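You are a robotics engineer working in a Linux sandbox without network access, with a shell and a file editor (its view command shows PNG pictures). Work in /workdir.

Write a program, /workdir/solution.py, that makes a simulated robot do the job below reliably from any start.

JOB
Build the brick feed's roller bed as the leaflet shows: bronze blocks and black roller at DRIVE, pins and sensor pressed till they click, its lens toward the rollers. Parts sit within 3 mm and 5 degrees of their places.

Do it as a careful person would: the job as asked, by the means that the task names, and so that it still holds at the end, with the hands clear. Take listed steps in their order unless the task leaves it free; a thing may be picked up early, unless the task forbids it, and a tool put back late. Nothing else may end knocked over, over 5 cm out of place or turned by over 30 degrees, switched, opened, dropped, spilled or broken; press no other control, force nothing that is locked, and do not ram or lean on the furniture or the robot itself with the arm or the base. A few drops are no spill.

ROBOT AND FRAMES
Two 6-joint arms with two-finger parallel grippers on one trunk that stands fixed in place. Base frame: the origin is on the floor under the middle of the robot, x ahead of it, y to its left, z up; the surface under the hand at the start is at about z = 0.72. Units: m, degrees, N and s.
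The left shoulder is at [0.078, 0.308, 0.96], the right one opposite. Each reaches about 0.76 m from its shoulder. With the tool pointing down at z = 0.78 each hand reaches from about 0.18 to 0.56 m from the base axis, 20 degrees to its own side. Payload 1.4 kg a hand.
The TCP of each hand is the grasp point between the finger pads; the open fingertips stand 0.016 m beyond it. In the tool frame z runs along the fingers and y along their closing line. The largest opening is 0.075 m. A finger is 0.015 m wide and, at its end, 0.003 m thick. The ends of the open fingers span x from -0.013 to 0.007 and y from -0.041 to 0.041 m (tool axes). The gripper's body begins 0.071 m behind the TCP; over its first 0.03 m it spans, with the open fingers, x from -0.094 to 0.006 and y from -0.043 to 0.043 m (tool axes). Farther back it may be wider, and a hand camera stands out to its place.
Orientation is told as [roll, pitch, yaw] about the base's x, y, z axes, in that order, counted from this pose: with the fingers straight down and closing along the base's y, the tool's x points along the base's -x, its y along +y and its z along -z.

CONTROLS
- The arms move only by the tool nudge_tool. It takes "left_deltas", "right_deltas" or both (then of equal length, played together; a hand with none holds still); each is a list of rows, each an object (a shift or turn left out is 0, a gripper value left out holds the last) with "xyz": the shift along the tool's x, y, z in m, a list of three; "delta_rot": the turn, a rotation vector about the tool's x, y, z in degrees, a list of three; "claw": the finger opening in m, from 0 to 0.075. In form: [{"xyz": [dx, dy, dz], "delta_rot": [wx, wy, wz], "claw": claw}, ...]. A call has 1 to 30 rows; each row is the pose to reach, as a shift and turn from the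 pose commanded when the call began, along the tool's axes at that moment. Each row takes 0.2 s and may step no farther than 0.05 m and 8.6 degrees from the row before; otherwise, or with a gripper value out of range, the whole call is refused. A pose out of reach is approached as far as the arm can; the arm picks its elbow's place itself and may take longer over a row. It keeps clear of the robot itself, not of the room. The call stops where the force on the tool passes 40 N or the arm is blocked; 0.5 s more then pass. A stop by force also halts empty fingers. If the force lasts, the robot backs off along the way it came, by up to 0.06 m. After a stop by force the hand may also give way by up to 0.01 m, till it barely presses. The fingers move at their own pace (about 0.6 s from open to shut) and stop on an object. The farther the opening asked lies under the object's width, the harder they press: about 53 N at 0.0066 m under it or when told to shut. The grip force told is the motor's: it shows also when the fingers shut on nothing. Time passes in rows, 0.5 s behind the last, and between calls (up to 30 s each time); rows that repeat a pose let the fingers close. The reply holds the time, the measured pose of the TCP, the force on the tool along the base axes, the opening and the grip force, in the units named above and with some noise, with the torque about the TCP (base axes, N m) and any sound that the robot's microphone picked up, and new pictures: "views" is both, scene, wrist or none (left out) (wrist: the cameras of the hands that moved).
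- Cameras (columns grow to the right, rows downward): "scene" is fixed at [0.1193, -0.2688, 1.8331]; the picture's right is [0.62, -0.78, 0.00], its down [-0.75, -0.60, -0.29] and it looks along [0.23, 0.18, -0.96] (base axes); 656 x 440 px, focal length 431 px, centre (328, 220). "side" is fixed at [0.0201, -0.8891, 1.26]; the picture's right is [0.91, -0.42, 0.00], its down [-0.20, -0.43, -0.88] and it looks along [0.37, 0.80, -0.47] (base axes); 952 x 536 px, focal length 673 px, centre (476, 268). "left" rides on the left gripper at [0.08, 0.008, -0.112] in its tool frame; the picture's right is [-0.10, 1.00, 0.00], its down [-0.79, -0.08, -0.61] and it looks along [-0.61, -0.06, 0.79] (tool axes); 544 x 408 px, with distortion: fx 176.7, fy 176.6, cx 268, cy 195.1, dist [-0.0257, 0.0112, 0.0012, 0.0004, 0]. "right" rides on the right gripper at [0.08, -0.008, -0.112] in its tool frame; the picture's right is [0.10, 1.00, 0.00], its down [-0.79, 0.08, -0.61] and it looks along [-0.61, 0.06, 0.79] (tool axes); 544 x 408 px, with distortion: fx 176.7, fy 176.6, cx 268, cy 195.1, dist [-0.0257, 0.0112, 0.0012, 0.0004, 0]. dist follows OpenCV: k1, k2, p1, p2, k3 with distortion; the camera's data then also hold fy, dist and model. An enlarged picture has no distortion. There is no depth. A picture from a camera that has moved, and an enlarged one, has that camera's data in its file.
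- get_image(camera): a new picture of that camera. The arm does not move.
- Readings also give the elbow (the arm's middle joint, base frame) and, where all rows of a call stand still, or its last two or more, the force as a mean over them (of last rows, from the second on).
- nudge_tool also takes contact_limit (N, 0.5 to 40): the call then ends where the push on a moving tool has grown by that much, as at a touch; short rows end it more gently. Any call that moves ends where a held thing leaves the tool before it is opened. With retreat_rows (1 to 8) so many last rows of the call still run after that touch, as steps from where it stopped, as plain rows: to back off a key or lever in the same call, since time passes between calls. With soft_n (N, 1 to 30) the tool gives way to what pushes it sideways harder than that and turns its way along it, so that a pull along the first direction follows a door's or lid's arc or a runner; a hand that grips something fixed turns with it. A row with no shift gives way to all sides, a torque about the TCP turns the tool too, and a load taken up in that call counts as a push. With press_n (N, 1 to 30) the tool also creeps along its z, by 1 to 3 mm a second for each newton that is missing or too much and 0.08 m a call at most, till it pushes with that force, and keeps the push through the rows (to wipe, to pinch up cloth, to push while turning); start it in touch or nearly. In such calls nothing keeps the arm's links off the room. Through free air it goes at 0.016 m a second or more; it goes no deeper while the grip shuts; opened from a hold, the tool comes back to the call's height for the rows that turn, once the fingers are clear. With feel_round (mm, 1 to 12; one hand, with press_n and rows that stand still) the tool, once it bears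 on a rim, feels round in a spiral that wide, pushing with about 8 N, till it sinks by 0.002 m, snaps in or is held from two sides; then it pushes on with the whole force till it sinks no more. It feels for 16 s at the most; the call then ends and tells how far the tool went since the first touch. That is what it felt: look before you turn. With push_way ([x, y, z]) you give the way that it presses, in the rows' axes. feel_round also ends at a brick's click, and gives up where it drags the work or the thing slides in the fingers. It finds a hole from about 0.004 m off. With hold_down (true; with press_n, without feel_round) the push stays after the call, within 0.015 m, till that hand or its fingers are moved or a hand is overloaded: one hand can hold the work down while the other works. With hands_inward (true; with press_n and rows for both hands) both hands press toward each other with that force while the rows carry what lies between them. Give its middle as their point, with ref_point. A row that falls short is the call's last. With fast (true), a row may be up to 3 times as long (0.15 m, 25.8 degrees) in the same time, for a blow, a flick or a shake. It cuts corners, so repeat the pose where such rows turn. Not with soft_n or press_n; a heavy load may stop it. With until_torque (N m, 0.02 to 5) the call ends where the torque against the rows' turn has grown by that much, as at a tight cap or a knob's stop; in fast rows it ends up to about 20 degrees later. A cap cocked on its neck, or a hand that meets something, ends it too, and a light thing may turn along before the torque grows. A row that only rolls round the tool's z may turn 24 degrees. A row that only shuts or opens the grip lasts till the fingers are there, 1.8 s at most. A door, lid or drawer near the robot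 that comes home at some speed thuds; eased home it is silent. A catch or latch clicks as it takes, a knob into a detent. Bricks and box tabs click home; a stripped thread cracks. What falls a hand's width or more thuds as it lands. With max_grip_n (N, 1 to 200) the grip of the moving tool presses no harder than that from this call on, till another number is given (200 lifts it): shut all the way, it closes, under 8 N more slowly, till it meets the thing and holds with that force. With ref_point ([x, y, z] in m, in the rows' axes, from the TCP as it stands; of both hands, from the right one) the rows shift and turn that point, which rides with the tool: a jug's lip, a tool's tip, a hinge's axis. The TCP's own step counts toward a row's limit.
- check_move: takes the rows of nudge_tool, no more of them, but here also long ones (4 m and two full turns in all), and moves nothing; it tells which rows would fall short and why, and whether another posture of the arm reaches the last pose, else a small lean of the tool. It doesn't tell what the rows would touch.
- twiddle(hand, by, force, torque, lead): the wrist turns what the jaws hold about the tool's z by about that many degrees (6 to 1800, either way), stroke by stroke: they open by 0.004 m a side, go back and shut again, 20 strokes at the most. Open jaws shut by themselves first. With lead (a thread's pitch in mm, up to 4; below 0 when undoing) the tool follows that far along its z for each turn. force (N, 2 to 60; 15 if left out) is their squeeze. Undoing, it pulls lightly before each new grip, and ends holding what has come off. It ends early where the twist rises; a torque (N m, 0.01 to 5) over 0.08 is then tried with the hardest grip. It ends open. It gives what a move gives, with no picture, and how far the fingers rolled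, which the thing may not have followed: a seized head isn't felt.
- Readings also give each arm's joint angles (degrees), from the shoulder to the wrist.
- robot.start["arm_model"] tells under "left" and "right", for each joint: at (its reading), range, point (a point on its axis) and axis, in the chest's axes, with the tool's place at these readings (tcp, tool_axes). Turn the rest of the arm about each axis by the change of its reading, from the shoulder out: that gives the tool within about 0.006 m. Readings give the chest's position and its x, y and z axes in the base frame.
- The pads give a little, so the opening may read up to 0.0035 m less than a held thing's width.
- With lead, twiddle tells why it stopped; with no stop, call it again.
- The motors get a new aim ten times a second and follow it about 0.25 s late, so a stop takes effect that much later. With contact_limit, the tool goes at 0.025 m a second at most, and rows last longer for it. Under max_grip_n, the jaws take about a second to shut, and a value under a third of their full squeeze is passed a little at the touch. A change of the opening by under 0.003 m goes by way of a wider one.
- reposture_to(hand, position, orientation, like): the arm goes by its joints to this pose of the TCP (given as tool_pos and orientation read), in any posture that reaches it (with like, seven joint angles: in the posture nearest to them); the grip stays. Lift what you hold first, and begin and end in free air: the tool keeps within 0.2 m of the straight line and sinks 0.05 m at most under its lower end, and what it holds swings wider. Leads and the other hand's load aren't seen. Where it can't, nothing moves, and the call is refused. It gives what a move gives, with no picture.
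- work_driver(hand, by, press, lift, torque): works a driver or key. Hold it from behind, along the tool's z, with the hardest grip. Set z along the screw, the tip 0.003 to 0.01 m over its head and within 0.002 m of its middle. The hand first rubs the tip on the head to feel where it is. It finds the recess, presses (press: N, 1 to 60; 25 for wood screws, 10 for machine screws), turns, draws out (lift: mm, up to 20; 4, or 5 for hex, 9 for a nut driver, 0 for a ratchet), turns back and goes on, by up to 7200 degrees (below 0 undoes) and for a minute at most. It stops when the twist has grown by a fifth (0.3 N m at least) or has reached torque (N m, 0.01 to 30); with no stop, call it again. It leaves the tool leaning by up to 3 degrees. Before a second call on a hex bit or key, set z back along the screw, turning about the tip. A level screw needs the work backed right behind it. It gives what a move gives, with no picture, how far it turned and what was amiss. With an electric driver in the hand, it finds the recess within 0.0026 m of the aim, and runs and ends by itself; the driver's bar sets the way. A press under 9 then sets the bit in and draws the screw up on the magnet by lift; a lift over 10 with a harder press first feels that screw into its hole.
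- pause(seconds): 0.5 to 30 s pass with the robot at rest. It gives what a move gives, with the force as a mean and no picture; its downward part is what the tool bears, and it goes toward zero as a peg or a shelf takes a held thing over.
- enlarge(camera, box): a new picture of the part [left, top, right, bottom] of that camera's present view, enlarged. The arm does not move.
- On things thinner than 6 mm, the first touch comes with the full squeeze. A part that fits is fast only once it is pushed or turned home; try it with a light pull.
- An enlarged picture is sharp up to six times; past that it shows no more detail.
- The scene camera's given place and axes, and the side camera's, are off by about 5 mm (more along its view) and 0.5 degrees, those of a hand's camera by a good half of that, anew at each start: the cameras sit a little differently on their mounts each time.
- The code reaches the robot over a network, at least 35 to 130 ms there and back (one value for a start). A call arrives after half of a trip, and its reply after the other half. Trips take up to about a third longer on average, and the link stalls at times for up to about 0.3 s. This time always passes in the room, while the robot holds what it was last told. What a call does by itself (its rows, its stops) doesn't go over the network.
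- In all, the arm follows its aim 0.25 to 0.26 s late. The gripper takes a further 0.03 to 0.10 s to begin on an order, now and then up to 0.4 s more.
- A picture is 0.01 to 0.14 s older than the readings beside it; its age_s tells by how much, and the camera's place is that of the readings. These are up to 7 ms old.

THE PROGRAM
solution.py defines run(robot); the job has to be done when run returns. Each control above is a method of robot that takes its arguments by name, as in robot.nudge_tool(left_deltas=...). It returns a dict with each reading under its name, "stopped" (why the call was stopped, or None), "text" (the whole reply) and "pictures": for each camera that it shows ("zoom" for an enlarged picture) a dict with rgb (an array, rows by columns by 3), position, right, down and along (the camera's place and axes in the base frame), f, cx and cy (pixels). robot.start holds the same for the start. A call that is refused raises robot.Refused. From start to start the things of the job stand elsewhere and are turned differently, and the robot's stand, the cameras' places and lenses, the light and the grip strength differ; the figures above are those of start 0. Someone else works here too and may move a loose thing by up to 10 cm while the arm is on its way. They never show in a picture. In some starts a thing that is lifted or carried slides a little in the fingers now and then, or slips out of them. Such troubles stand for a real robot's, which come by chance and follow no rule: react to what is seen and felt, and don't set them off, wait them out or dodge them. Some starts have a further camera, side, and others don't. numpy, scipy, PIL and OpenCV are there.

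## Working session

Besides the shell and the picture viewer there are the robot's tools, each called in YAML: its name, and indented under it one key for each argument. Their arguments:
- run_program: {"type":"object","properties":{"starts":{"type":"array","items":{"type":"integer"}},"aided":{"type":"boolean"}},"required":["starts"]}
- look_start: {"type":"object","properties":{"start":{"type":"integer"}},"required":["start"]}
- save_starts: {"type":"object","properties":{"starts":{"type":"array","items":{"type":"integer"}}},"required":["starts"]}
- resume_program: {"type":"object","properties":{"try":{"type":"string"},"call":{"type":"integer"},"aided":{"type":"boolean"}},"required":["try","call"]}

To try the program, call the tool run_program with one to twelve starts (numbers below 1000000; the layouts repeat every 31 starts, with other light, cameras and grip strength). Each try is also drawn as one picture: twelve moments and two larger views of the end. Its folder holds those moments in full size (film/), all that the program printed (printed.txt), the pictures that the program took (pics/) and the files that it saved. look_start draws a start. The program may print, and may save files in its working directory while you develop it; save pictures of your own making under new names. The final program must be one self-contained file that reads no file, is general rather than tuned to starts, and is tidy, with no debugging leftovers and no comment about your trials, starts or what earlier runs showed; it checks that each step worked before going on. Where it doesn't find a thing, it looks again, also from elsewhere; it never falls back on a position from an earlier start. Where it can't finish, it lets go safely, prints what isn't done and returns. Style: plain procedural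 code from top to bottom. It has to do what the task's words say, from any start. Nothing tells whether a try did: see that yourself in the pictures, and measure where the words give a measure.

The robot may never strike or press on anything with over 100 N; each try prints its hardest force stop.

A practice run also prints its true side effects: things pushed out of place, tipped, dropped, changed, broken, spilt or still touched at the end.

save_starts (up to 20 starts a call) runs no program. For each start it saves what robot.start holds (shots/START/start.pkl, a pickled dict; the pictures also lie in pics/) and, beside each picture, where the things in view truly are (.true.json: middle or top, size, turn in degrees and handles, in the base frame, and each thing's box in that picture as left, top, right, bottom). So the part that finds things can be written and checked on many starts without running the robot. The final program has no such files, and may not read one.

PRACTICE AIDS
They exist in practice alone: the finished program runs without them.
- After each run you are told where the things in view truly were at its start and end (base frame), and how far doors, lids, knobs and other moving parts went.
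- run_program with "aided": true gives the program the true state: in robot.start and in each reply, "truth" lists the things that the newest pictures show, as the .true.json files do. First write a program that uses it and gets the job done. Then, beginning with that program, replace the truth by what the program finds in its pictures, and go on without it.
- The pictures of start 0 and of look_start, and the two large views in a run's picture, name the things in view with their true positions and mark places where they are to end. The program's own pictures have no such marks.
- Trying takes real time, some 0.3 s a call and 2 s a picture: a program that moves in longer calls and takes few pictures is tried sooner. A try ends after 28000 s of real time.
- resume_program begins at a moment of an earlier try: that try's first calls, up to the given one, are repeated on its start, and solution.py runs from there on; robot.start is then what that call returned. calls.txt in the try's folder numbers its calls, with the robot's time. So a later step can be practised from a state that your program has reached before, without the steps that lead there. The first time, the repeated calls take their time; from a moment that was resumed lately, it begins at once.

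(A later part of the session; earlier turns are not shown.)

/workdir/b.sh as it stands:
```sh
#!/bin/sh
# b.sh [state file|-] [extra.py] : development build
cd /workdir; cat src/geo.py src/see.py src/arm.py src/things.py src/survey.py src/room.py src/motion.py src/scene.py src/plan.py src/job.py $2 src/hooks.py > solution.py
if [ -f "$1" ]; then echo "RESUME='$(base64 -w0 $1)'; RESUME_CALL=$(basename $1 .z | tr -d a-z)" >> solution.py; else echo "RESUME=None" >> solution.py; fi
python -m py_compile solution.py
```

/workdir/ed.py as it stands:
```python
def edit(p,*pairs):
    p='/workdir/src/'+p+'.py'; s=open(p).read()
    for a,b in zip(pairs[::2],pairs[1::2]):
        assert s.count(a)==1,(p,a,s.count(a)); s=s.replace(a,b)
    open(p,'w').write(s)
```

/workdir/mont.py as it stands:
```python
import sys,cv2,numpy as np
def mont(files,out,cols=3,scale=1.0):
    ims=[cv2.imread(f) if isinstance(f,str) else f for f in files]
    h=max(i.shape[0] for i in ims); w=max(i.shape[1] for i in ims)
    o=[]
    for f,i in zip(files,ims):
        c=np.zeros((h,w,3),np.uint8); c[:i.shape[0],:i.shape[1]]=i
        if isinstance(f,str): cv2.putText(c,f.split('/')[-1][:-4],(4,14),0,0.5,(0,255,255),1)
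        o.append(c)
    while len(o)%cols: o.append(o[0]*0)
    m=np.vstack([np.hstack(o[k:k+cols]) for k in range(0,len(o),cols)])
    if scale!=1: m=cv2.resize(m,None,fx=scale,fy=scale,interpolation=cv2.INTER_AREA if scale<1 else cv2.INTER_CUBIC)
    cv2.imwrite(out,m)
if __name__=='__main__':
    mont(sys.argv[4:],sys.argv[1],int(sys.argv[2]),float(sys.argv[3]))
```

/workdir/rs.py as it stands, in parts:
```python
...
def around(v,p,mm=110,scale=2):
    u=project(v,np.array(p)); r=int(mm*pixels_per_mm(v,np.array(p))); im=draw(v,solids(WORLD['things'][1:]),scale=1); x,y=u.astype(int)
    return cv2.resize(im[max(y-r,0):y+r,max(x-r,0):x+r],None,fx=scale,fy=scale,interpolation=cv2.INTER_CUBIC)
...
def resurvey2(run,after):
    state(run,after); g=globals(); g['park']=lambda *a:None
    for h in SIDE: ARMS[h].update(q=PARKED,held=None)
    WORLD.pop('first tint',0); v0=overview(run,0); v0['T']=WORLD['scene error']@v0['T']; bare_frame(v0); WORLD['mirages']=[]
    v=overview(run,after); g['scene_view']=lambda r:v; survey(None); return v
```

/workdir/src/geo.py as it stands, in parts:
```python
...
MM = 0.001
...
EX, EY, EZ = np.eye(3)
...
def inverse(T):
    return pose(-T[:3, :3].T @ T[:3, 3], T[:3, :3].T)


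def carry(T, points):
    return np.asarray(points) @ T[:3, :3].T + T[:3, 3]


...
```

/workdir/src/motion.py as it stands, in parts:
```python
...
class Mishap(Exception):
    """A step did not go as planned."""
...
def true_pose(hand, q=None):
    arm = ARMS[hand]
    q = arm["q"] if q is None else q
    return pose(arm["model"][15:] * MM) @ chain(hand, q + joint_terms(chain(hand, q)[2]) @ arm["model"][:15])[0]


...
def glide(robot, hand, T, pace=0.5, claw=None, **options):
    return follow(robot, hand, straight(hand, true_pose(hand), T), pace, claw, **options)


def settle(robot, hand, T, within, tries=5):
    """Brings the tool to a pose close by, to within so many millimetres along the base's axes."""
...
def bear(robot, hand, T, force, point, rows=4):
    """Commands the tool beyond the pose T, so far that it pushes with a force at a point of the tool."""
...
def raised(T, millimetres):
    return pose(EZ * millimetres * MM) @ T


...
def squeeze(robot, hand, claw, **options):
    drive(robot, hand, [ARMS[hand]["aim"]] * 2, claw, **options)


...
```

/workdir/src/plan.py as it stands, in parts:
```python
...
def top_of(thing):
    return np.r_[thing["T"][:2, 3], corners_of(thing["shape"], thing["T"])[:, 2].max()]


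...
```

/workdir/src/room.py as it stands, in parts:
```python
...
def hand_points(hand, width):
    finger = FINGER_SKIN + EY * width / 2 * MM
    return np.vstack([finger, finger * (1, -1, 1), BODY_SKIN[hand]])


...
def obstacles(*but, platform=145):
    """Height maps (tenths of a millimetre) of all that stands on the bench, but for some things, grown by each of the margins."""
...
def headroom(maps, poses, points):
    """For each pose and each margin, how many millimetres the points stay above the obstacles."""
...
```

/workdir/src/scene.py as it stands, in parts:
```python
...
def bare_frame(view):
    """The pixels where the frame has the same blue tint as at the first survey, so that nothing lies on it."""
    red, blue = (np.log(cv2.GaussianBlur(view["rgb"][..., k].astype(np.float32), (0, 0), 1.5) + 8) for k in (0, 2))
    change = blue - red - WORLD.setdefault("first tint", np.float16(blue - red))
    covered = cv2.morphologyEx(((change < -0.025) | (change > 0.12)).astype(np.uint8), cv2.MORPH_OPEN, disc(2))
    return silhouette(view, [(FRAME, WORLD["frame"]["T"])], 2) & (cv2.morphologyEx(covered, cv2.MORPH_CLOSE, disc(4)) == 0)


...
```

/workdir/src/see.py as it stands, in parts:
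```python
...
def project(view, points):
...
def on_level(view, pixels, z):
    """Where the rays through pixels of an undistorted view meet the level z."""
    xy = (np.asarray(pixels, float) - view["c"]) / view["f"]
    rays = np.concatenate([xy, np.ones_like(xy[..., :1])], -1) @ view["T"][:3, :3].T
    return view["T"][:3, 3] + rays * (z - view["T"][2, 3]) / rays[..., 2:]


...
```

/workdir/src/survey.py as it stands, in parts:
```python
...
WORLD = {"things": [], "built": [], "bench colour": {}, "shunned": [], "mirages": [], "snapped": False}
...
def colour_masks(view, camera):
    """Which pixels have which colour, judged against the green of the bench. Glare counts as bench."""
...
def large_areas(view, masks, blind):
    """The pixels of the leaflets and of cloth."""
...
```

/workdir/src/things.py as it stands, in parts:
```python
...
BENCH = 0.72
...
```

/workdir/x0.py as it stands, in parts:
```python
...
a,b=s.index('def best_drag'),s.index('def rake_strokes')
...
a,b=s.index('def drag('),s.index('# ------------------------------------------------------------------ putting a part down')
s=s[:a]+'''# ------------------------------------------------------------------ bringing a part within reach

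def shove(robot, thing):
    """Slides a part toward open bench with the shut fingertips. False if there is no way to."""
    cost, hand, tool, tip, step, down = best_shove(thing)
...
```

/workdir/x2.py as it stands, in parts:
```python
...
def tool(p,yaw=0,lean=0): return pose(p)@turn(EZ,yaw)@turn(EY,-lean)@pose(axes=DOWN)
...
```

View /workdir/runs/021_start1/o0117_7_pin.jpg

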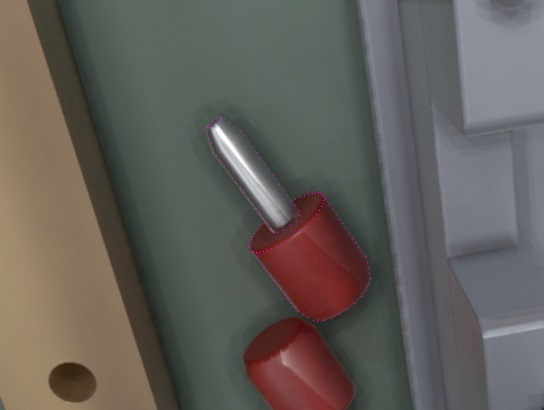

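```bash
cd /workdir; cat > x.py <<'EOF'
from ed import edit
edit('job', '''    over = (top_of(thing)[2] - carry(tool, tip)[2]) / MM
    for move, height, mm in ((travel, 45, 2.5), (glide, 20, 1.5)):
        move(robot, hand, raised(tool, over + height), claw=30)
''', '''    over = (top_of(thing)[2] - carry(tool, tip)[2]) / MM
    clear = max(over + 20, 12 - headroom(obstacles(), tool[None], hand_points(hand, 30))[0, -1])
    for move, height, mm in ((travel, 25, 2.5), (glide, 0, 1.5)):
        move(robot, hand, raised(tool, clear + height), claw=30)
''', '''    glide(robot, hand, raised(tool, over + 10), claw=0)
    settle(robot, hand, raised(tool, over + 6), (1.5, 1.5, 3))
    bear(robot, hand, raised(tool, -down), -down * EZ, tip, 6)
''', '''    squeeze(robot, hand, 0)
    settle(robot, hand, raised(tool, clear), (1.5, 1.5, 5), 3)
    settle(robot, hand, raised(tool, over + 6), (1.5, 1.5, 3), 3)
    bear(robot, hand, raised(tool, -down), -down * EZ, tip, 6)
    if true_pose(hand)[2, 3] > tool[2, 3] + 9 * MM:
        raise Mishap(f"the fingertips do not get down to a {thing['kind']}")
''', '''true_pose(hand), over + 20), 0.3)
    squeeze(robot, hand, 45)''', '''true_pose(hand), clear), 0.3)
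    squeeze(robot, hand, 30)''', '''raised(tool, -2), -1.5 * EZ, tip, rows)''', '''raised(tool, -2), -(1 + 0.5 * (thing["kind"] == "bronze block")) * EZ, tip, rows)''')
EOF
python x.py; cat rs.py; cat dev.py; grep -n -E "MISHAP|DROP|plan " runs/019_start0/log.txt | tail -22 | cut -c1-150
```

```text
exec(open('dev.py').read())
import zlib
def state(run,call):
    n=max(int(os.path.basename(f)[5:-2]) for f in glob.glob(f'runs/{run}/state*.z') if int(os.path.basename(f)[5:-2])<=call)
    W,A,_=pickle.loads(zlib.decompress(open(f'runs/{run}/state{n}.z','rb').read())); WORLD.clear(); WORLD.update(W); ARMS.update(A)
    for t in WORLD['things']+WORLD['built']+WORLD.get('mirages',[]): t['shape']=FRAME if t['kind']=='frame' else KINDS[t['kind']]['shape']
    fr=WORLD['frame']=WORLD['things'][0]; WORLD.setdefault('wall',fr['T'][0,3]+0.37)
    for t in WORLD['built']: fr['shape']=joined(solids([fr,t]),fr['T'])
def pics(run,a,b):
    calls=[int(l.split()[0]) for l in open(f'runs/{run}/calls.txt') if l.split()[-1]=='enlarge']
    files=sorted(glob.glob(f'runs/{run}/pics/*zoom.png'),key=lambda f:int(os.path.basename(f).split('_')[0])); assert len(calls)==len(files),(len(calls),len(files))
    return [f for c,f in zip(calls,files) if a<=c<=b]
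def resurvey(run,a,b):
    v=stitch([loadp(f) for f in pics(run,a,b)]); g=globals(); g['park']=lambda *a:None; g['scene_view']=lambda r:v
    for h in SIDE: ARMS[h].update(q=PARKED,held=None)
    survey(None); return v
def around(v,p,mm=110,scale=2):
    u=project(v,np.array(p)); r=int(mm*pixels_per_mm(v,np.array(p))); im=draw(v,solids(WORLD['things'][1:]),scale=1); x,y=u.astype(int)
    return cv2.resize(im[max(y-r,0):y+r,max(x-r,0):x+r],None,fx=scale,fy=scale,interpolation=cv2.INTER_CUBIC)
def scene_calls(r,after):
    c=[int(l.split()[0]) for l in open(f'runs/{r}/calls.txt') if l.split()[-1]=='enlarge' and int(l.split()[0])>after]
    for i in range(len(c)):
        if c[i+7]==c[i]+7:
            j=i
            while j+1<len(c) and c[j+1]==c[j]+1: j+=1
            return c[i],c[j]
def overview(r,after):
    a,b=scene_calls(r,after); return stitch([loadp(f) for f in pics(r,a,b)])
def resurvey2(run,after):
    state(run,after); g=globals(); g['park']=lambda *a:None
    for h in SIDE: ARMS[h].update(q=PARKED,held=None)
    WORLD.pop('first tint',0); v0=overview(run,0); v0['T']=WORLD['scene error']@v0['T']; bare_frame(v0); WORLD['mirages']=[]
    v=overview(run,after); g['scene_view']=lambda r:v; survey(None); return v
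import json,pickle,glob,sys,time,os
for _f in ('geo','see','arm','things','survey','room','motion','scene','plan','job'):
    if os.path.exists(f'/workdir/src/{_f}.py'): exec(compile(open(f'/workdir/src/{_f}.py').read(),f'src/{_f}.py','exec'))
from mont import mont
np.set_printoptions(suppress=True,linewidth=200,precision=2)
def loadp(f):
    c=json.load(open(f[:-4]+'.json')); c['rgb']=cv2.imread(f)[:,:,::-1].copy(); return c
def load(f): return make_view(loadp(f))
def draw(view,things,others=(),scale=1.5,col=(0,0,255),im=None,gamma=1):
    if im is None: im=cv2.resize((255*(view['rgb'][:,:,::-1]/255.)**gamma).astype(np.uint8),None,fx=scale,fy=scale,interpolation=cv2.INTER_CUBIC)
    for k,(s,T) in enumerate(things):
        l=outline(view,s,T,list(others)+[t for j,t in enumerate(things) if j!=k],3000)
        for u in l['uv']:
            x,y=np.round((u+.5)*scale-.5).astype(int); im[y,x]=col
    return im
STARTS=range(20)
def log(*a): pass
def fake(s):
    "world from the stored survey of a start"
    WORLD.clear(); WORLD.update({'bench colour':{},'built':[],'shunned':[],'mirages':[],'snapped':False})
    v=pickle.load(open(f'/tmp/sv{s}.pkl','rb')); v['T'],F,th=pickle.load(open(f'/tmp/th{s}.pkl','rb'))
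    for t in th: t['shape']=KINDS[t['kind']]['shape']
    WORLD['frame']={'kind':'frame','shape':FRAME,'T':F}; WORLD['things']=[WORLD['frame']]+th
    for h in SIDE: ARMS[h]={'q':PARKED,'model':np.zeros(18),'held':None}
    tr=json.load(open(glob.glob(f'shots/{s}/pics/*scene*.true.json')[0])); tr=tr['things'] if isinstance(tr,dict) else tr
    off=np.median([min((x['T'][:3,3]-t['centre'] for x in th),key=np.linalg.norm) for t in tr],0)
    for h in SIDE: ARMS[h]['model'][15:17]=off[:2]/MM
    WORLD['wall']=F[0,3]+0.37; v.update(blind=arm_pixels(v),known=False); WORLD['overview']=v; map_ground(); return v
def hmap():
    h=obstacles()[150:900,150:1450,1]; return cv2.applyColorMap(np.clip(np.sqrt(h)*24,0,255).astype(np.uint8),cv2.COLORMAP_TURBO)[::-1,::-1]
263:360 MISHAP a nylon block is missing
266:392 MISHAP a nylon block is missing
269:422 plan nylon block 0 inf [ 694.9 -367.6  728.8]
270:422 plan nylon block 1 inf [ 694.9 -367.6  728.8]
271:422 plan nylon block 2 inf [ 694.9 -367.6  728.8]
272:422 MISHAP a nylon block can't be reached
275:454 MISHAP a nylon block is missing
278:486 MISHAP a nylon block is missing
281:518 MISHAP a nylon block is missing
284:548 plan nylon block 0 inf [ 695.2 -367.7  728.8]
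285:548 plan nylon block 1 inf [ 695.2 -367.7  728.8]
286:548 plan nylon block 2 inf [ 695.2 -367.7  728.8]
287:548 MISHAP a nylon block can't be reached
290:580 MISHAP a nylon block is missing
293:610 plan nylon block 0 inf [ 695.5 -367.2  728.9]
294:610 plan nylon block 1 inf [ 695.5 -367.2  728.9]
295:610 plan nylon block 2 inf [ 695.5 -367.2  728.9]
296:610 MISHAP a nylon block can't be reached
299:642 MISHAP a nylon block is missing
302:674 MISHAP a nylon block is missing
305:706 MISHAP a nylon block is missing
308:738 MISHAP a nylon block is missing
```

```bash
cd /workdir; export OMP_NUM_THREADS=1; grep DROP runs/019_start0/log.txt; cat > x.py <<'EOF'
exec(open('rs.py').read())
v=resurvey2('019_start0',548)
F=WORLD['frame']['T']
print([t['kind'] for t in WORLD['built']])
for t in WORLD['things']: print(t['kind'],t.get('sure'),carry(inverse(F),t['T'][:3,3])*1000)
cv2.imwrite('x.png',around(v,carry(F,(0.09,0,0.02)),130,1.5))
EOF
python x.py
```

```text
101 DROP nylon block [ 38.4 178.9  93.8   4.6   6.7 -31.4]
186 DROP nylon block [ 87.1  54.4 121.8  -8.8   3.5  80.4]
249 DROP nylon block [ 54.4  37.4  97.2  -0.5  -1.4 109.3]
['bronze block', 'bronze block', 'nylon block', 'nylon block', 'nylon block', 'nylon block']
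frame None [-0.  0.  0.]
holder 1.2143322475570033 [-140.01   27.94   10.82]
drive roller 1.2763440860215054 [-109.28 -264.76   20.35]
steel roller 1.2792714 [  89.26 -264.28   23.06]
steel roller 1.1257446808510638 [  22.61 -264.39   23.03]
steel roller 0.97247654 [ -43.05 -264.53   22.33]
bar 1.4 [  8.9  215.74  10.95]
bar 1.2415637860082305 [ -9.6  169.33  12.37]
sensor 1.2762759 [-162.82 -170.4    20.5 ]
pin 1.2951048951048951 [-193.84  193.92    7.58]
pin 1.2534482758620689 [-256.64    0.28    7.81]
pin 1.2384615384615385 [-210.54  124.43    7.6 ]
pin 1.152136752136752 [-201.72   32.48    7.76]
nylon block 1.3420654911838792 [305.78 252.73  12.69]
```

View /workdir/x.png

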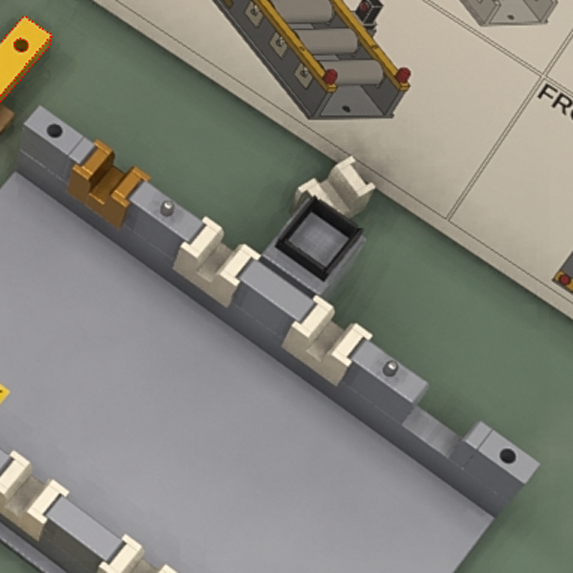

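```bash
cd /workdir; export OMP_NUM_THREADS=1; cat > x.py <<'EOF'
exec(open('rs.py').read())
_fa=fit_at
def fit_at(view,votes,name,seed,others):
    r=_fa(view,votes,name,seed,others); p=carry(inverse(WORLD['frame']['T']),on_level(view,seed,BENCH+0.012))*1000
    if name=='nylon block':
        print('seed',p,r and (r['sure'],carry(inverse(WORLD['frame']['T']),r['T'][:3,3])*1000)); globals()['V']=votes['white'].copy()
    return r
v=resurvey2('019_start0',548)
F=WORLD['frame']['T']; m=colour_masks(v,'scene'); paper,cloth=large_areas(v,m,v['blind'])
p=carry(F,(0.13,0,0.012)); x,y=project(v,p).astype(int); r=70; w=np.s_[y-r:y+r,x-r:x+r]
ims=[v['rgb'][w][:,:,::-1]]+[np.repeat((a[w]*255).astype(np.uint8)[...,None],3,2) for a in (m['white'],paper,bare_frame(v),V/2)]
cv2.imwrite('x.png',cv2.resize(np.hstack(ims),None,fx=2,fy=2,interpolation=cv2.INTER_NEAREST))
EOF
python x.py
```

```text
seed [303.89 252.59  12.  ] (1.3420654911838792, array([305.78, 252.73,  12.69]))
seed [145.35   9.84  12.  ] None
seed [139.82  20.31  12.  ] None
seed [ -55.25 -431.14   12.  ] None
seed [316.09 260.79  12.  ] None
seed [148.6   -1.38  12.  ] None
seed [323.76 247.12  12.  ] None
seed [289.61 259.4   12.  ] None
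seed [144.48  10.92  12.  ] (np.float32(0.8878164), array([134.08,   7.18,   8.99]))
seed [-184.36  392.66   12.  ] None
seed [ -57.96 -433.52   12.  ] (np.float32(0.6394731), array([ -58.42, -428.43,   12.55]))
seed [-172.38  393.32   12.  ] None
seed [ -83.68 -195.05   12.  ] (np.float32(0.6623303), array([ -74.69, -199.52,   12.82]))
seed [-203.76  395.36   12.  ] None
seed [-138.59 -194.88   12.  ] (np.float32(0.806751), array([-136.89, -193.64,   12.81]))
seed [138.33  20.95  12.  ] (np.float32(0.88779145), array([134.02,   7.14,   8.98]))
seed [  66.7  -194.43   12.  ] (np.float32(0.47734526), array([  61.03, -195.93,   12.6 ]))
seed [ -59.14 -423.46   12.  ] (np.float32(0.6364161), array([ -58.43, -428.43,   12.58]))
seed [ -64.34 -196.39   12.  ] (np.float32(0.7820221), array([ -72.85, -196.18,   15.04]))
seed [  54.58 -194.63   12.  ] (np.float32(0.54135925), array([  60.83, -197.73,   12.74]))
seed [-127.04 -192.12   12.  ] (np.float32(0.8431445), array([-137.44, -193.35,   14.68]))
seed [ -15.79 -195.03   12.  ] (np.float32(0.59220064), array([  -8.93, -196.42,   12.53]))
seed [  -2.51 -194.59   12.  ] (np.float32(0.49176192), array([  -5.96, -198.03,   12.9 ]))
seed [-145.04 -414.95   12.  ] None
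seed [-270.4   407.79   12.  ] None
seed [ 114.6  -194.41   12.  ] None
seed [-238.66  406.85   12.  ] None
seed [ -24.71 -335.94   12.  ] (np.float32(0.6202044), array([ -37.9 , -332.07,   15.14]))
seed [ -53.38 -337.23   12.  ] (np.float32(0.62128794), array([ -37.91, -332.09,   15.14]))
```

View /workdir/x.png

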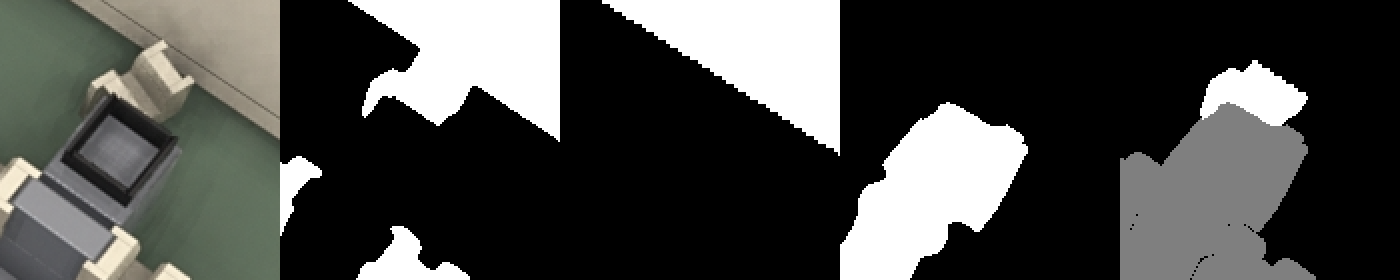

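```bash
cd /workdir; cp -r src old/src22; ./b.sh - ; df -h /workdir | tail -1
```

```text
/dev/vda        252G  8.5G   73G  11% /
```

run_program:
  starts: [31,32,33,34,37,39,40,45,47,50]

```text
start 31: the program ran to its end; ended at 1609 s after 777 calls; force stops 0; side effects: none; picture: runs/022_start31/film.png
truly, at the start (base frame, m): bronze bearing block middle [0.24, 0.061, 0.733], turned -116.0 degrees; bronze bearing block middle [0.237, -0.058, 0.733], turned -6.0 degrees; nylon bearing block middle [0.423, 0.152, 0.733], turned 148.0 degrees; nylon bearing block middle [0.468, 0.108, 0.733], turned -89.0 degrees; nylon bearing block middle [0.626, 0.165, 0.733], turned 20.0 degrees; nylon bearing block middle [0.542, 0.14, 0.733], turned -119.0 degrees; nylon bearing block middle [0.582, 0.13, 0.733], turned 90.0 degrees; nylon bearing block middle [0.746, 0.074, 0.733], turned -31.0 degrees; drive roller middle [0.41, -0.431, 0.74], turned 180.0 degrees; steel roller middle [0.477, -0.425, 0.74], turned 180.0 degrees; steel roller middle [0.543, -0.425, 0.74], turned 180.0 degrees; steel roller middle [0.61, -0.425, 0.74], turned 180.0 degrees; keeper bar middle [0.528, 0.055, 0.733], turned 1.0 degrees; keeper bar middle [0.51, 0.009, 0.733], turned 0.0 degrees; lock pin middle [0.318, 0.028, 0.728], turned 123.0 degrees; lock pin middle [0.299, -0.035, 0.728], turned 86.0 degrees
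truly, at the end (base frame, m): bronze bearing block middle [0.45, -0.07, 0.763], turned -90.0 degrees; bronze bearing block middle [0.59, -0.07, 0.763], turned -90.0 degrees; nylon bearing block middle [0.59, -0.25, 0.763], turned -90.0 degrees; nylon bearing block middle [0.59, -0.19, 0.763], turned -90.0 degrees; nylon bearing block middle [0.45, -0.13, 0.763], turned -90.0 degrees; nylon bearing block middle [0.59, -0.13, 0.763], turned -90.0 degrees; nylon bearing block middle [0.45, -0.19, 0.763], turned 90.0 degrees; nylon bearing block middle [0.45, -0.25, 0.763], turned -90.0 degrees; drive roller middle [0.525, -0.07, 0.767], turned -90.0 degrees; steel roller middle [0.521, -0.13, 0.767], turned -90.0 degrees; steel roller middle [0.521, -0.25, 0.767], turned 90.0 degrees; steel roller middle [0.52, -0.19, 0.767], turned 90.0 degrees; keeper bar middle [0.59, -0.16, 0.781], turned 90.0 degrees; keeper bar middle [0.45, -0.161, 0.781], turned 90.0 degrees; lock pin middle [0.59, -0.038, 0.785], turned 47.0 degrees; lock pin middle [0.59, -0.282, 0.786], turned 119.0 degrees
Trying again: the fingers missed a nylon block
The roller bed is built.

start 32: the program ran to its end; ended at 1719 s after 873 calls; force stops 0; side effects: none; picture: runs/022_start32/film.png
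truly, at the start (base frame, m): bronze bearing block middle [0.32, 0.269, 0.733], turned -133.0 degrees; bronze bearing block middle [0.379, 0.286, 0.733], turned 64.0 degrees; nylon bearing block middle [0.446, 0.321, 0.733], turned -122.0 degrees; nylon bearing block middle [0.48, 0.247, 0.733], turned -108.0 degrees; nylon bearing block middle [0.644, 0.335, 0.733], turned -79.0 degrees; nylon bearing block middle [0.501, 0.307, 0.733], turned 72.0 degrees; nylon bearing block middle [0.705, 0.319, 0.733], turned -13.0 degrees; nylon bearing block middle [0.768, 0.25, 0.733], turned 100.0 degrees; drive roller middle [0.41, -0.281, 0.74], turned 180.0 degrees; steel roller middle [0.477, -0.275, 0.74], turned 180.0 degrees; steel roller middle [0.543, -0.275, 0.74], turned 180.0 degrees; steel roller middle [0.61, -0.275, 0.74], turned 180.0 degrees; keeper bar middle [0.51, 0.205, 0.733], turned 0.0 degrees; keeper bar middle [0.51, 0.159, 0.733], turned 0.0 degrees; lock pin middle [0.293, 0.056, 0.728], turned 120.0 degrees; lock pin middle [0.419, 0.011, 0.728], turned 25.0 degrees
truly, at the end (base frame, m): bronze bearing block middle [0.45, 0.08, 0.763], turned 90.0 degrees; bronze bearing block middle [0.59, 0.08, 0.763], turned 90.0 degrees; nylon bearing block middle [0.45, -0.041, 0.763], turned 90.0 degrees; nylon bearing block middle [0.45, 0.02, 0.763], turned 90.0 degrees; nylon bearing block middle [0.59, 0.02, 0.763], turned -90.0 degrees; nylon bearing block middle [0.45, -0.1, 0.763], turned -90.0 degrees; nylon bearing block middle [0.59, -0.041, 0.763], turned -90.0 degrees; nylon bearing block middle [0.59, -0.1, 0.763], turned -90.0 degrees; drive roller middle [0.526, 0.08, 0.767], turned 90.0 degrees; steel roller middle [0.52, 0.019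, 0.767], turned 90.0 degrees; steel roller middle [0.519, -0.1, 0.767], turned 90.0 degrees; steel roller middle [0.521, -0.04, 0.767], turned 90.0 degrees; keeper bar middle [0.45, -0.01, 0.781], turned -90.0 degrees; keeper bar middle [0.59, -0.011, 0.781], turned -90.0 degrees; lock pin middle [0.59, 0.112, 0.786], turned 0.0 degrees; lock pin middle [0.45, 0.112, 0.785], turned 171.0 degrees
Trying again: stopped in row 9 (right hand): the held thing left the tool; the commanded pose is now the measured one
Trying again: stopped in row 9 (right hand): the held thing left the tool; the commanded pose is now the measured one
Trying again: a steel roller is not in the fingers as it should be
Trying again: stopped in row 10 (right hand): the held thing left the tool; the commanded pose is now the measured one
The roller bed is built.

start 33: the program ran to its end; ended at 1617 s after 786 calls; force stops 0; side effects: none; picture: runs/022_start33/film.png
truly, at the start (base frame, m): bronze bearing block middle [0.369, 0.157, 0.733], turned 122.0 degrees; bronze bearing block middle [0.353, 0.209, 0.733], turned 8.0 degrees; nylon bearing block middle [0.53, 0.245, 0.733], turned 106.0 degrees; nylon bearing block middle [0.499, 0.196, 0.733], turned -131.0 degrees; nylon bearing block middle [0.606, 0.296, 0.733], turned 64.0 degrees; nylon bearing block middle [0.616, 0.22, 0.733], turned -118.0 degrees; nylon bearing block middle [0.667, 0.297, 0.733], turned 73.0 degrees; nylon bearing block middle [0.695, 0.212, 0.733], turned -74.0 degrees; drive roller middle [0.461, -0.331, 0.74], turned -180.0 degrees; steel roller middle [0.528, -0.325, 0.74], turned 180.0 degrees; steel roller middle [0.593, -0.325, 0.74], turned -180.0 degrees; steel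 roller middle [0.66, -0.325, 0.74], turned -180.0 degrees; keeper bar middle [0.555, 0.15, 0.733], turned 1.0 degrees; keeper bar middle [0.56, 0.109, 0.733], turned 0.0 degrees; lock pin middle [0.471, 0.068, 0.728], turned 177.0 degrees; lock pin middle [0.326, -0.01, 0.728], turned -112.0 degrees
truly, at the end (base frame, m): bronze bearing block middle [0.64, 0.03, 0.763], turned 90.0 degrees; bronze bearing block middle [0.5, 0.03, 0.763], turned -90.0 degrees; nylon bearing block middle [0.5, -0.03, 0.763], turned 90.0 degrees; nylon bearing block middle [0.5, -0.09, 0.763], turned 90.0 degrees; nylon bearing block middle [0.5, -0.15, 0.763], turned -90.0 degrees; nylon bearing block middle [0.64, -0.09, 0.763], turned 90.0 degrees; nylon bearing block middle [0.64, -0.15, 0.763], turned -90.0 degrees; nylon bearing block middle [0.64, -0.03, 0.763], turned -90.0 degrees; drive roller middle [0.576, 0.031, 0.767], turned -90.0 degrees; steel roller middle [0.571, -0.15, 0.767], turned 90.0 degrees; steel roller middle [0.569, -0.09, 0.767], turned 90.0 degrees; steel roller middle [0.57, -0.03, 0.767], turned -90.0 degrees; keeper bar middle [0.5, -0.06, 0.781], turned -90.0 degrees; keeper bar middle [0.64, -0.06, 0.781], turned 90.0 degrees; lock pin middle [0.5, 0.062, 0.785], turned 22.0 degrees; lock pin middle [0.64, 0.062, 0.786], turned 56.0 degrees
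The roller bed is built.

start 34: the program ran to its end; ended at 1492 s after 694 calls; force stops 0; side effects: none; picture: runs/022_start34/film.png
truly, at the start (base frame, m): bronze bearing block middle [0.249, 0.157, 0.733], turned -130.0 degrees; bronze bearing block middle [0.309, 0.127, 0.733], turned 2.0 degrees; nylon bearing block middle [0.433, 0.256, 0.733], turned 109.0 degrees; nylon bearing block middle [0.434, 0.207, 0.733], turned -84.0 degrees; nylon bearing block middle [0.682, 0.32, 0.733], turned -23.0 degrees; nylon bearing block middle [0.556, 0.24, 0.733], turned -79.0 degrees; nylon bearing block middle [0.632, 0.301, 0.733], turned 69.0 degrees; nylon bearing block middle [0.629, 0.21, 0.733], turned 53.0 degrees; drive roller middle [0.41, -0.331, 0.74], turned 180.0 degrees; steel roller middle [0.477, -0.325, 0.74], turned 180.0 degrees; steel roller middle [0.543, -0.325, 0.74], turned 180.0 degrees; steel roller middle [0.61, -0.325, 0.74], turned 180.0 degrees; keeper bar middle [0.492, 0.158, 0.733], turned -1.0 degrees; keeper bar middle [0.499, 0.105, 0.733], turned 3.0 degrees; lock pin middle [0.383, 0.068, 0.728], turned 45.0 degrees; lock pin middle [0.28, -0.043, 0.728], turned 87.0 degrees
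truly, at the end (base frame, m): bronze bearing block middle [0.59, 0.03, 0.763], turned 90.0 degrees; bronze bearing block middle [0.45, 0.03, 0.763], turned -90.0 degrees; nylon bearing block middle [0.45, -0.09, 0.763], turned 90.0 degrees; nylon bearing block middle [0.45, -0.03, 0.763], turned -90.0 degrees; nylon bearing block middle [0.45, -0.15, 0.763], turned -90.0 degrees; nylon bearing block middle [0.59, -0.15, 0.763], turned 90.0 degrees; nylon bearing block middle [0.59, -0.09, 0.763], turned -90.0 degrees; nylon bearing block middle [0.59, -0.03, 0.763], turned 90.0 degrees; drive roller middle [0.525, 0.03, 0.767], turned -90.0 degrees; steel roller middle [0.519, -0.15, 0.767], turned 90.0 degrees; steel roller middle [0.519, -0.09, 0.767], turned -90.0 degrees; steel roller middle [0.52, -0.03, 0.767], turned -90.0 degrees; keeper bar middle [0.45, -0.06, 0.781], turned -90.0 degrees; keeper bar middle [0.59, -0.06, 0.781], turned 90.0 degrees; lock pin middle [0.45, 0.062, 0.785], turned 173.0 degrees; lock pin middle [0.59, -0.182, 0.785], turned 119.0 degrees
The roller bed is built.

start 37: the program ran to its end; ended at 1586 s after 776 calls; force stops 0; side effects: none; picture: runs/022_start37/film.png
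truly, at the start (base frame, m): bronze bearing block middle [0.223, 0.197, 0.733], turned 161.0 degrees; bronze bearing block middle [0.329, 0.221, 0.733], turned -126.0 degrees; nylon bearing block middle [0.54, 0.267, 0.733], turned 22.0 degrees; nylon bearing block middle [0.506, 0.211, 0.733], turned -92.0 degrees; nylon bearing block middle [0.697, 0.293, 0.733], turned -125.0 degrees; nylon bearing block middle [0.616, 0.232, 0.733], turned -21.0 degrees; nylon bearing block middle [0.609, 0.297, 0.733], turned 146.0 degrees; nylon bearing block middle [0.682, 0.2, 0.733], turned -24.0 degrees; drive roller middle [0.461, -0.331, 0.74], turned -180.0 degrees; steel roller middle [0.528, -0.325, 0.74], turned 180.0 degrees; steel roller middle [0.593, -0.325, 0.74], turned -180.0 degrees; steel roller middle [0.66, -0.325, 0.74], turned -180.0 degrees; keeper bar middle [0.56, 0.155, 0.733], turned 0.0 degrees; keeper bar middle [0.56, 0.109, 0.733], turned 0.0 degrees; lock pin middle [0.357, -0.004, 0.728], turned -147.0 degrees; lock pin middle [0.428, 0.073, 0.728], turned -106.0 degrees
truly, at the end (base frame, m): bronze bearing block middle [0.64, 0.03, 0.763], turned -90.0 degrees; bronze bearing block middle [0.5, 0.03, 0.763], turned 90.0 degrees; nylon bearing block middle [0.5, -0.09, 0.763], turned -90.0 degrees; nylon bearing block middle [0.64, -0.03, 0.763], turned -90.0 degrees; nylon bearing block middle [0.64, -0.09, 0.763], turned 90.0 degrees; nylon bearing block middle [0.5, -0.03, 0.763], turned -90.0 degrees; nylon bearing block middle [0.64, -0.15, 0.763], turned 90.0 degrees; nylon bearing block middle [0.5, -0.15, 0.763], turned -90.0 degrees; drive roller middle [0.576, 0.031, 0.767], turned -90.0 degrees; steel roller middle [0.569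, -0.15, 0.767], turned 90.0 degrees; steel roller middle [0.569, -0.089, 0.767], turned -90.0 degrees; steel roller middle [0.57, -0.03, 0.767], turned -90.0 degrees; keeper bar middle [0.64, -0.06, 0.781], turned -90.0 degrees; keeper bar middle [0.5, -0.06, 0.781], turned -90.0 degrees; lock pin middle [0.64, -0.182, 0.786], turned 100.0 degrees; lock pin middle [0.5, -0.182, 0.785], turned 169.0 degrees
Trying again: stopped in row 9 (right hand): the held thing left the tool; the commanded pose is now the measured one
The roller bed is built.

start 39: the program ran to its end; ended at 1354 s after 675 calls; force stops 0; side effects: none; picture: runs/022_start39/film.png
truly, at the start (base frame, m): bronze bearing block middle [0.331, 0.186, 0.733], turned -106.0 degrees; bronze bearing block middle [0.287, 0.09, 0.733], turned -85.0 degrees; nylon bearing block middle [0.57, 0.212, 0.733], turned -103.0 degrees; nylon bearing block middle [0.386, 0.168, 0.733], turned 22.0 degrees; nylon bearing block middle [0.683, 0.286, 0.733], turned -2.0 degrees; nylon bearing block middle [0.552, 0.163, 0.733], turned 77.0 degrees; nylon bearing block middle [0.768, 0.14, 0.733], turned -127.0 degrees; nylon bearing block middle [0.606, 0.166, 0.733], turned 24.0 degrees; drive roller middle [0.411, -0.381, 0.74], turned -180.0 degrees; steel roller middle [0.478, -0.375, 0.74], turned 180.0 degrees; steel roller middle [0.543, -0.375, 0.74], turned -180.0 degrees; steel roller middle [0.61, -0.375, 0.74], turned -180.0 degrees; keeper bar middle [0.527, 0.105, 0.733], turned 1.0 degrees; keeper bar middle [0.51, 0.059, 0.733], turned 0.0 degrees; lock pin middle [0.347, 0.077, 0.728], turned -96.0 degrees; lock pin middle [0.326, 0.013, 0.728], turned 137.0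 degrees
truly, at the end (base frame, m): bronze bearing block middle [0.59, -0.02, 0.763], turned -90.0 degrees; bronze bearing block middle [0.45, -0.02, 0.763], turned -90.0 degrees; nylon bearing block middle [0.59, -0.2, 0.763], turned 90.0 degrees; nylon bearing block middle [0.45, -0.08, 0.763], turned -90.0 degrees; nylon bearing block middle [0.45, -0.14, 0.763], turned -90.0 degrees; nylon bearing block middle [0.59, -0.08, 0.763], turned 90.0 degrees; nylon bearing block middle [0.59, -0.14, 0.763], turned 90.0 degrees; nylon bearing block middle [0.45, -0.2, 0.763], turned -90.0 degrees; drive roller middle [0.527, -0.019, 0.767], turned -90.0 degrees; steel roller middle [0.521, -0.199, 0.767], turned 90.0 degrees; steel roller middle [0.519, -0.14, 0.767], turned 90.0 degrees; steel roller middle [0.52, -0.08, 0.767], turned 90.0 degrees; keeper bar middle [0.59, -0.111, 0.781], turned 90.0 degrees; keeper bar middle [0.45, -0.11, 0.781], turned -90.0 degrees; lock pin middle [0.45, -0.232, 0.785], turned -179.0 degrees; lock pin middle [0.59, 0.012, 0.785], turned 8.0 degrees
The roller bed is built.

start 40: the program ran to its end; ended at 2006 s after 979 calls; force stops 0; side effects: none; picture: runs/022_start40/film.png
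truly, at the start (base frame, m): bronze bearing block middle [0.346, 0.271, 0.733], turned -79.0 degrees; bronze bearing block middle [0.302, 0.217, 0.733], turned -165.0 degrees; nylon bearing block middle [0.572, 0.36, 0.733], turned 46.0 degrees; nylon bearing block middle [0.486, 0.309, 0.733], turned -93.0 degrees; nylon bearing block middle [0.652, 0.256, 0.733], turned -121.0 degrees; nylon bearing block middle [0.554, 0.257, 0.733], turned -85.0 degrees; nylon bearing block middle [0.675, 0.346, 0.733], turned 85.0 degrees; nylon bearing block middle [0.559, 0.307, 0.733], turned -78.0 degrees; drive roller middle [0.41, -0.281, 0.74], turned 180.0 degrees; steel roller middle [0.477, -0.275, 0.74], turned 180.0 degrees; steel roller middle [0.543, -0.275, 0.74], turned 180.0 degrees; steel roller middle [0.61, -0.275, 0.74], turned 180.0 degrees; keeper bar middle [0.51, 0.205, 0.733], turned 0.0 degrees; keeper bar middle [0.51, 0.159, 0.733], turned 0.0 degrees; lock pin middle [0.294, 0.131, 0.728], turned 143.0 degrees; lock pin middle [0.278, 0.005, 0.728], turned 139.0 degrees
truly, at the end (base frame, m): bronze bearing block middle [0.45, 0.08, 0.763], turned 90.0 degrees; bronze bearing block middle [0.59, 0.08, 0.763], turned -90.0 degrees; nylon bearing block middle [0.45, -0.04, 0.763], turned -90.0 degrees; nylon bearing block middle [0.45, 0.02, 0.763], turned -90.0 degrees; nylon bearing block middle [0.59, -0.04, 0.763], turned -90.0 degrees; nylon bearing block middle [0.45, -0.1, 0.763], turned -90.0 degrees; nylon bearing block middle [0.59, -0.1, 0.763], turned 90.0 degrees; nylon bearing block middle [0.59, 0.02, 0.763], turned -90.0 degrees; drive roller middle [0.526, 0.08, 0.767], turned -90.0 degrees; steel roller middle [0.519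, -0.1, 0.767], turned 90.0 degrees; steel roller middle [0.52, -0.04, 0.767], turned 90.0 degrees; steel roller middle [0.52, 0.021, 0.767], turned 90.0 degrees; keeper bar middle [0.45, -0.01, 0.781], turned -90.0 degrees; keeper bar middle [0.59, -0.01, 0.781], turned -90.0 degrees; lock pin middle [0.59, 0.112, 0.785], turned 13.0 degrees; lock pin middle [0.45, 0.112, 0.785], turned -19.0 degrees
Trying again: a pin can't be reached
Trying again: a pin can't be reached
Trying again: a pin can't be reached
Trying again: a pin can't be reached
Trying again: a pin can't be reached
Trying again: a pin can't be reached
Trying again: a pin can't be reached
Trying again: a pin is missing
Trying again: a pin can't be reached
Trying again: a pin can't be reached
Trying again: a pin can't be reached
Trying again: a pin can't be reached
Trying again: a pin can't be reached
Trying again: a pin can't be reached
Not done: 1 x pin, 1 x sensor

start 45: the program ran to its end; ended at 1337 s after 687 calls; force stops 0; side effects: none; picture: runs/022_start45/film.png
truly, at the start (base frame, m): bronze bearing block middle [0.276, 0.258, 0.733], turned 99.0 degrees; bronze bearing block middle [0.351, 0.304, 0.733], turned -87.0 degrees; nylon bearing block middle [0.504, 0.325, 0.733], turned -85.0 degrees; nylon bearing block middle [0.449, 0.293, 0.733], turned -82.0 degrees; nylon bearing block middle [0.583, 0.405, 0.733], turned -38.0 degrees; nylon bearing block middle [0.404, 0.276, 0.733], turned 147.0 degrees; nylon bearing block middle [0.74, 0.328, 0.733], turned 90.0 degrees; nylon bearing block middle [0.535, 0.267, 0.733], turned -121.0 degrees; drive roller middle [0.41, -0.281, 0.74], turned 180.0 degrees; steel roller middle [0.477, -0.275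, 0.74], turned 180.0 degrees; steel roller middle [0.543, -0.275, 0.74], turned 180.0 degrees; steel roller middle [0.61, -0.275, 0.74], turned 180.0 degrees; keeper bar middle [0.517, 0.21, 0.733], turned 0.0 degrees; keeper bar middle [0.5, 0.154, 0.733], turned 3.0 degrees; lock pin middle [0.197, 0.049, 0.728], turned 21.0 degrees; lock pin middle [0.274, -0.003, 0.728], turned -155.0 degrees
truly, at the end (base frame, m): bronze bearing block middle [0.59, 0.08, 0.763], turned -90.0 degrees; bronze bearing block middle [0.45, 0.08, 0.763], turned 90.0 degrees; nylon bearing block middle [0.45, 0.02, 0.763], turned -90.0 degrees; nylon bearing block middle [0.45, -0.041, 0.763], turned -90.0 degrees; nylon bearing block middle [0.59, 0.02, 0.763], turned -90.0 degrees; nylon bearing block middle [0.45, -0.1, 0.763], turned 90.0 degrees; nylon bearing block middle [0.59, -0.1, 0.763], turned -90.0 degrees; nylon bearing block middle [0.59, -0.041, 0.763], turned -90.0 degrees; drive roller middle [0.527, 0.08, 0.767], turned -90.0 degrees; steel roller middle [0.52, -0.04, 0.767], turned 90.0 degrees; steel roller middle [0.521, -0.1, 0.767], turned 90.0 degrees; steel roller middle [0.521, 0.02, 0.767], turned 90.0 degrees; keeper bar middle [0.45, -0.01, 0.781], turned -90.0 degrees; keeper bar middle [0.59, -0.01, 0.781], turned 90.0 degrees; lock pin middle [0.45, 0.112, 0.785], turned 97.0 degrees; lock pin middle [0.59, 0.112, 0.785], turned 10.0 degrees
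Trying again: the fingers missed a pin
The roller bed is built.

start 47: the program ran to its end; ended at 1409 s after 682 calls; force stops 0; side effects: none; picture: runs/022_start47/film.png
truly, at the start (base frame, m): bronze bearing block middle [0.347, 0.078, 0.733], turned -76.0 degrees; bronze bearing block middle [0.396, 0.062, 0.733], turned -102.0 degrees; nylon bearing block middle [0.473, 0.11, 0.733], turned 100.0 degrees; nylon bearing block middle [0.601, 0.057, 0.733], turned 84.0 degrees; nylon bearing block middle [0.634, 0.117, 0.733], turned 68.0 degrees; nylon bearing block middle [0.54, 0.108, 0.733], turned -37.0 degrees; nylon bearing block middle [0.579, 0.234, 0.733], turned -167.0 degrees; nylon bearing block middle [0.697, -0.028, 0.733], turned 75.0 degrees; drive roller middle [0.41, -0.481, 0.74], turned 180.0 degrees; steel roller middle [0.477, -0.475, 0.74], turned 180.0 degrees; steel roller middle [0.543, -0.475, 0.74], turned 180.0 degrees; steel roller middle [0.61, -0.475, 0.74], turned 180.0 degrees; keeper bar middle [0.51, 0.005, 0.733], turned 0.0 degrees; keeper bar middle [0.51, -0.041, 0.733], turned 0.0 degrees; lock pin middle [0.3, -0.186, 0.728], turned -147.0 degrees; lock pin middle [0.347, -0.179, 0.728], turned 19.0 degrees
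truly, at the end (base frame, m): bronze bearing block middle [0.45, -0.12, 0.763], turned -90.0 degrees; bronze bearing block middle [0.59, -0.12, 0.763], turned -90.0 degrees; nylon bearing block middle [0.59, -0.18, 0.763], turned 90.0 degrees; nylon bearing block middle [0.45, -0.24, 0.763], turned 90.0 degrees; nylon bearing block middle [0.59, -0.3, 0.763], turned 90.0 degrees; nylon bearing block middle [0.59, -0.24, 0.763], turned -90.0 degrees; nylon bearing block middle [0.45, -0.18, 0.763], turned 90.0 degrees; nylon bearing block middle [0.449, -0.3, 0.763], turned 90.0 degrees; drive roller middle [0.525, -0.12, 0.767], turned -90.0 degrees; steel roller middle [0.519, -0.18, 0.767], turned -90.0 degrees; steel roller middle [0.519, -0.24, 0.767], turned -90.0 degrees; steel roller middle [0.519, -0.301, 0.767], turned -90.0 degrees; keeper bar middle [0.59, -0.211, 0.781], turned 90.0 degrees; keeper bar middle [0.45, -0.21, 0.781], turned 90.0 degrees; lock pin middle [0.59, -0.332, 0.785], turned 148.0 degrees; lock pin middle [0.59, -0.088, 0.785], turned 56.0 degrees
The roller bed is built.

start 50: the program ran to its end; ended at 2142 s after 864 calls; force stops 0; side effects: none; picture: runs/022_start50/film.png
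truly, at the start (base frame, m): bronze bearing block middle [0.231, 0.231, 0.733], turned -109.0 degrees; bronze bearing block middle [0.375, 0.257, 0.733], turned -155.0 degrees; nylon bearing block middle [0.544, 0.301, 0.733], turned -17.0 degrees; nylon bearing block middle [0.43, 0.251, 0.733], turned -86.0 degrees; nylon bearing block middle [0.666, 0.357, 0.733], turned 145.0 degrees; nylon bearing block middle [0.486, 0.254, 0.733], turned -60.0 degrees; nylon bearing block middle [0.676, 0.288, 0.733], turned 62.0 degrees; nylon bearing block middle [0.475, 0.307, 0.733], turned 143.0 degrees; drive roller middle [0.41, -0.281, 0.74], turned 180.0 degrees; steel roller middle [0.477, -0.275, 0.74], turned 180.0 degrees; steel roller middle [0.543, -0.275, 0.74], turned 180.0 degrees; steel roller middle [0.61, -0.275, 0.74], turned 180.0 degrees; keeper bar middle [0.506, 0.201, 0.733], turned 3.0 degrees; keeper bar middle [0.491, 0.15, 0.733], turned -1.0 degrees; lock pin middle [0.32, 0.063, 0.728], turned -6.0 degrees; lock pin middle [0.406, 0.083, 0.728], turned 30.0 degrees
truly, at the end (base frame, m): bronze bearing block middle [0.59, 0.08, 0.763], turned -90.0 degrees; bronze bearing block middle [0.45, 0.08, 0.763], turned 90.0 degrees; nylon bearing block middle [0.59, 0.019, 0.763], turned -90.0 degrees; nylon bearing block middle [0.45, -0.04, 0.763], turned -90.0 degrees; nylon bearing block middle [0.59, -0.1, 0.763], turned 90.0 degrees; nylon bearing block middle [0.45, 0.019, 0.763], turned -90.0 degrees; nylon bearing block middle [0.59, -0.04, 0.763], turned 90.0 degrees; nylon bearing block middle [0.45, -0.1, 0.763], turned 90.0 degrees; drive roller middle [0.526, 0.08, 0.767], turned -90.0 degrees; steel roller middle [0.519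, -0.1, 0.767], turned 90.0 degrees; steel roller middle [0.521, -0.04, 0.767], turned 90.0 degrees; steel roller middle [0.519, 0.019, 0.767], turned 90.0 degrees; keeper bar middle [0.45, -0.011, 0.781], turned -90.0 degrees; keeper bar middle [0.59, -0.01, 0.781], turned -90.0 degrees; lock pin middle [0.59, 0.112, 0.785], turned 11.0 degrees; lock pin middle [0.59, -0.132, 0.785], turned 110.0 degrees
Trying again: stopped in row 6 (left hand): the held thing left the tool; the commanded pose is now the measured one
Trying again: a pin can't be reached
Trying again: a pin can't be reached
Trying again: a pin can't be reached
Trying again: a pin can't be reached
Trying again: a pin can't be reached
Trying again: a pin can't be reached
Trying again: a pin can't be reached
Trying again: a pin can't be reached
Trying again: a pin can't be reached
Trying again: a pin can't be reached
Trying again: a pin can't be reached
Trying again: a pin can't be reached
Trying again: a pin can't be reached
Trying again: a pin is not where it was
Not done: 1 x pin, 1 x sensor
```

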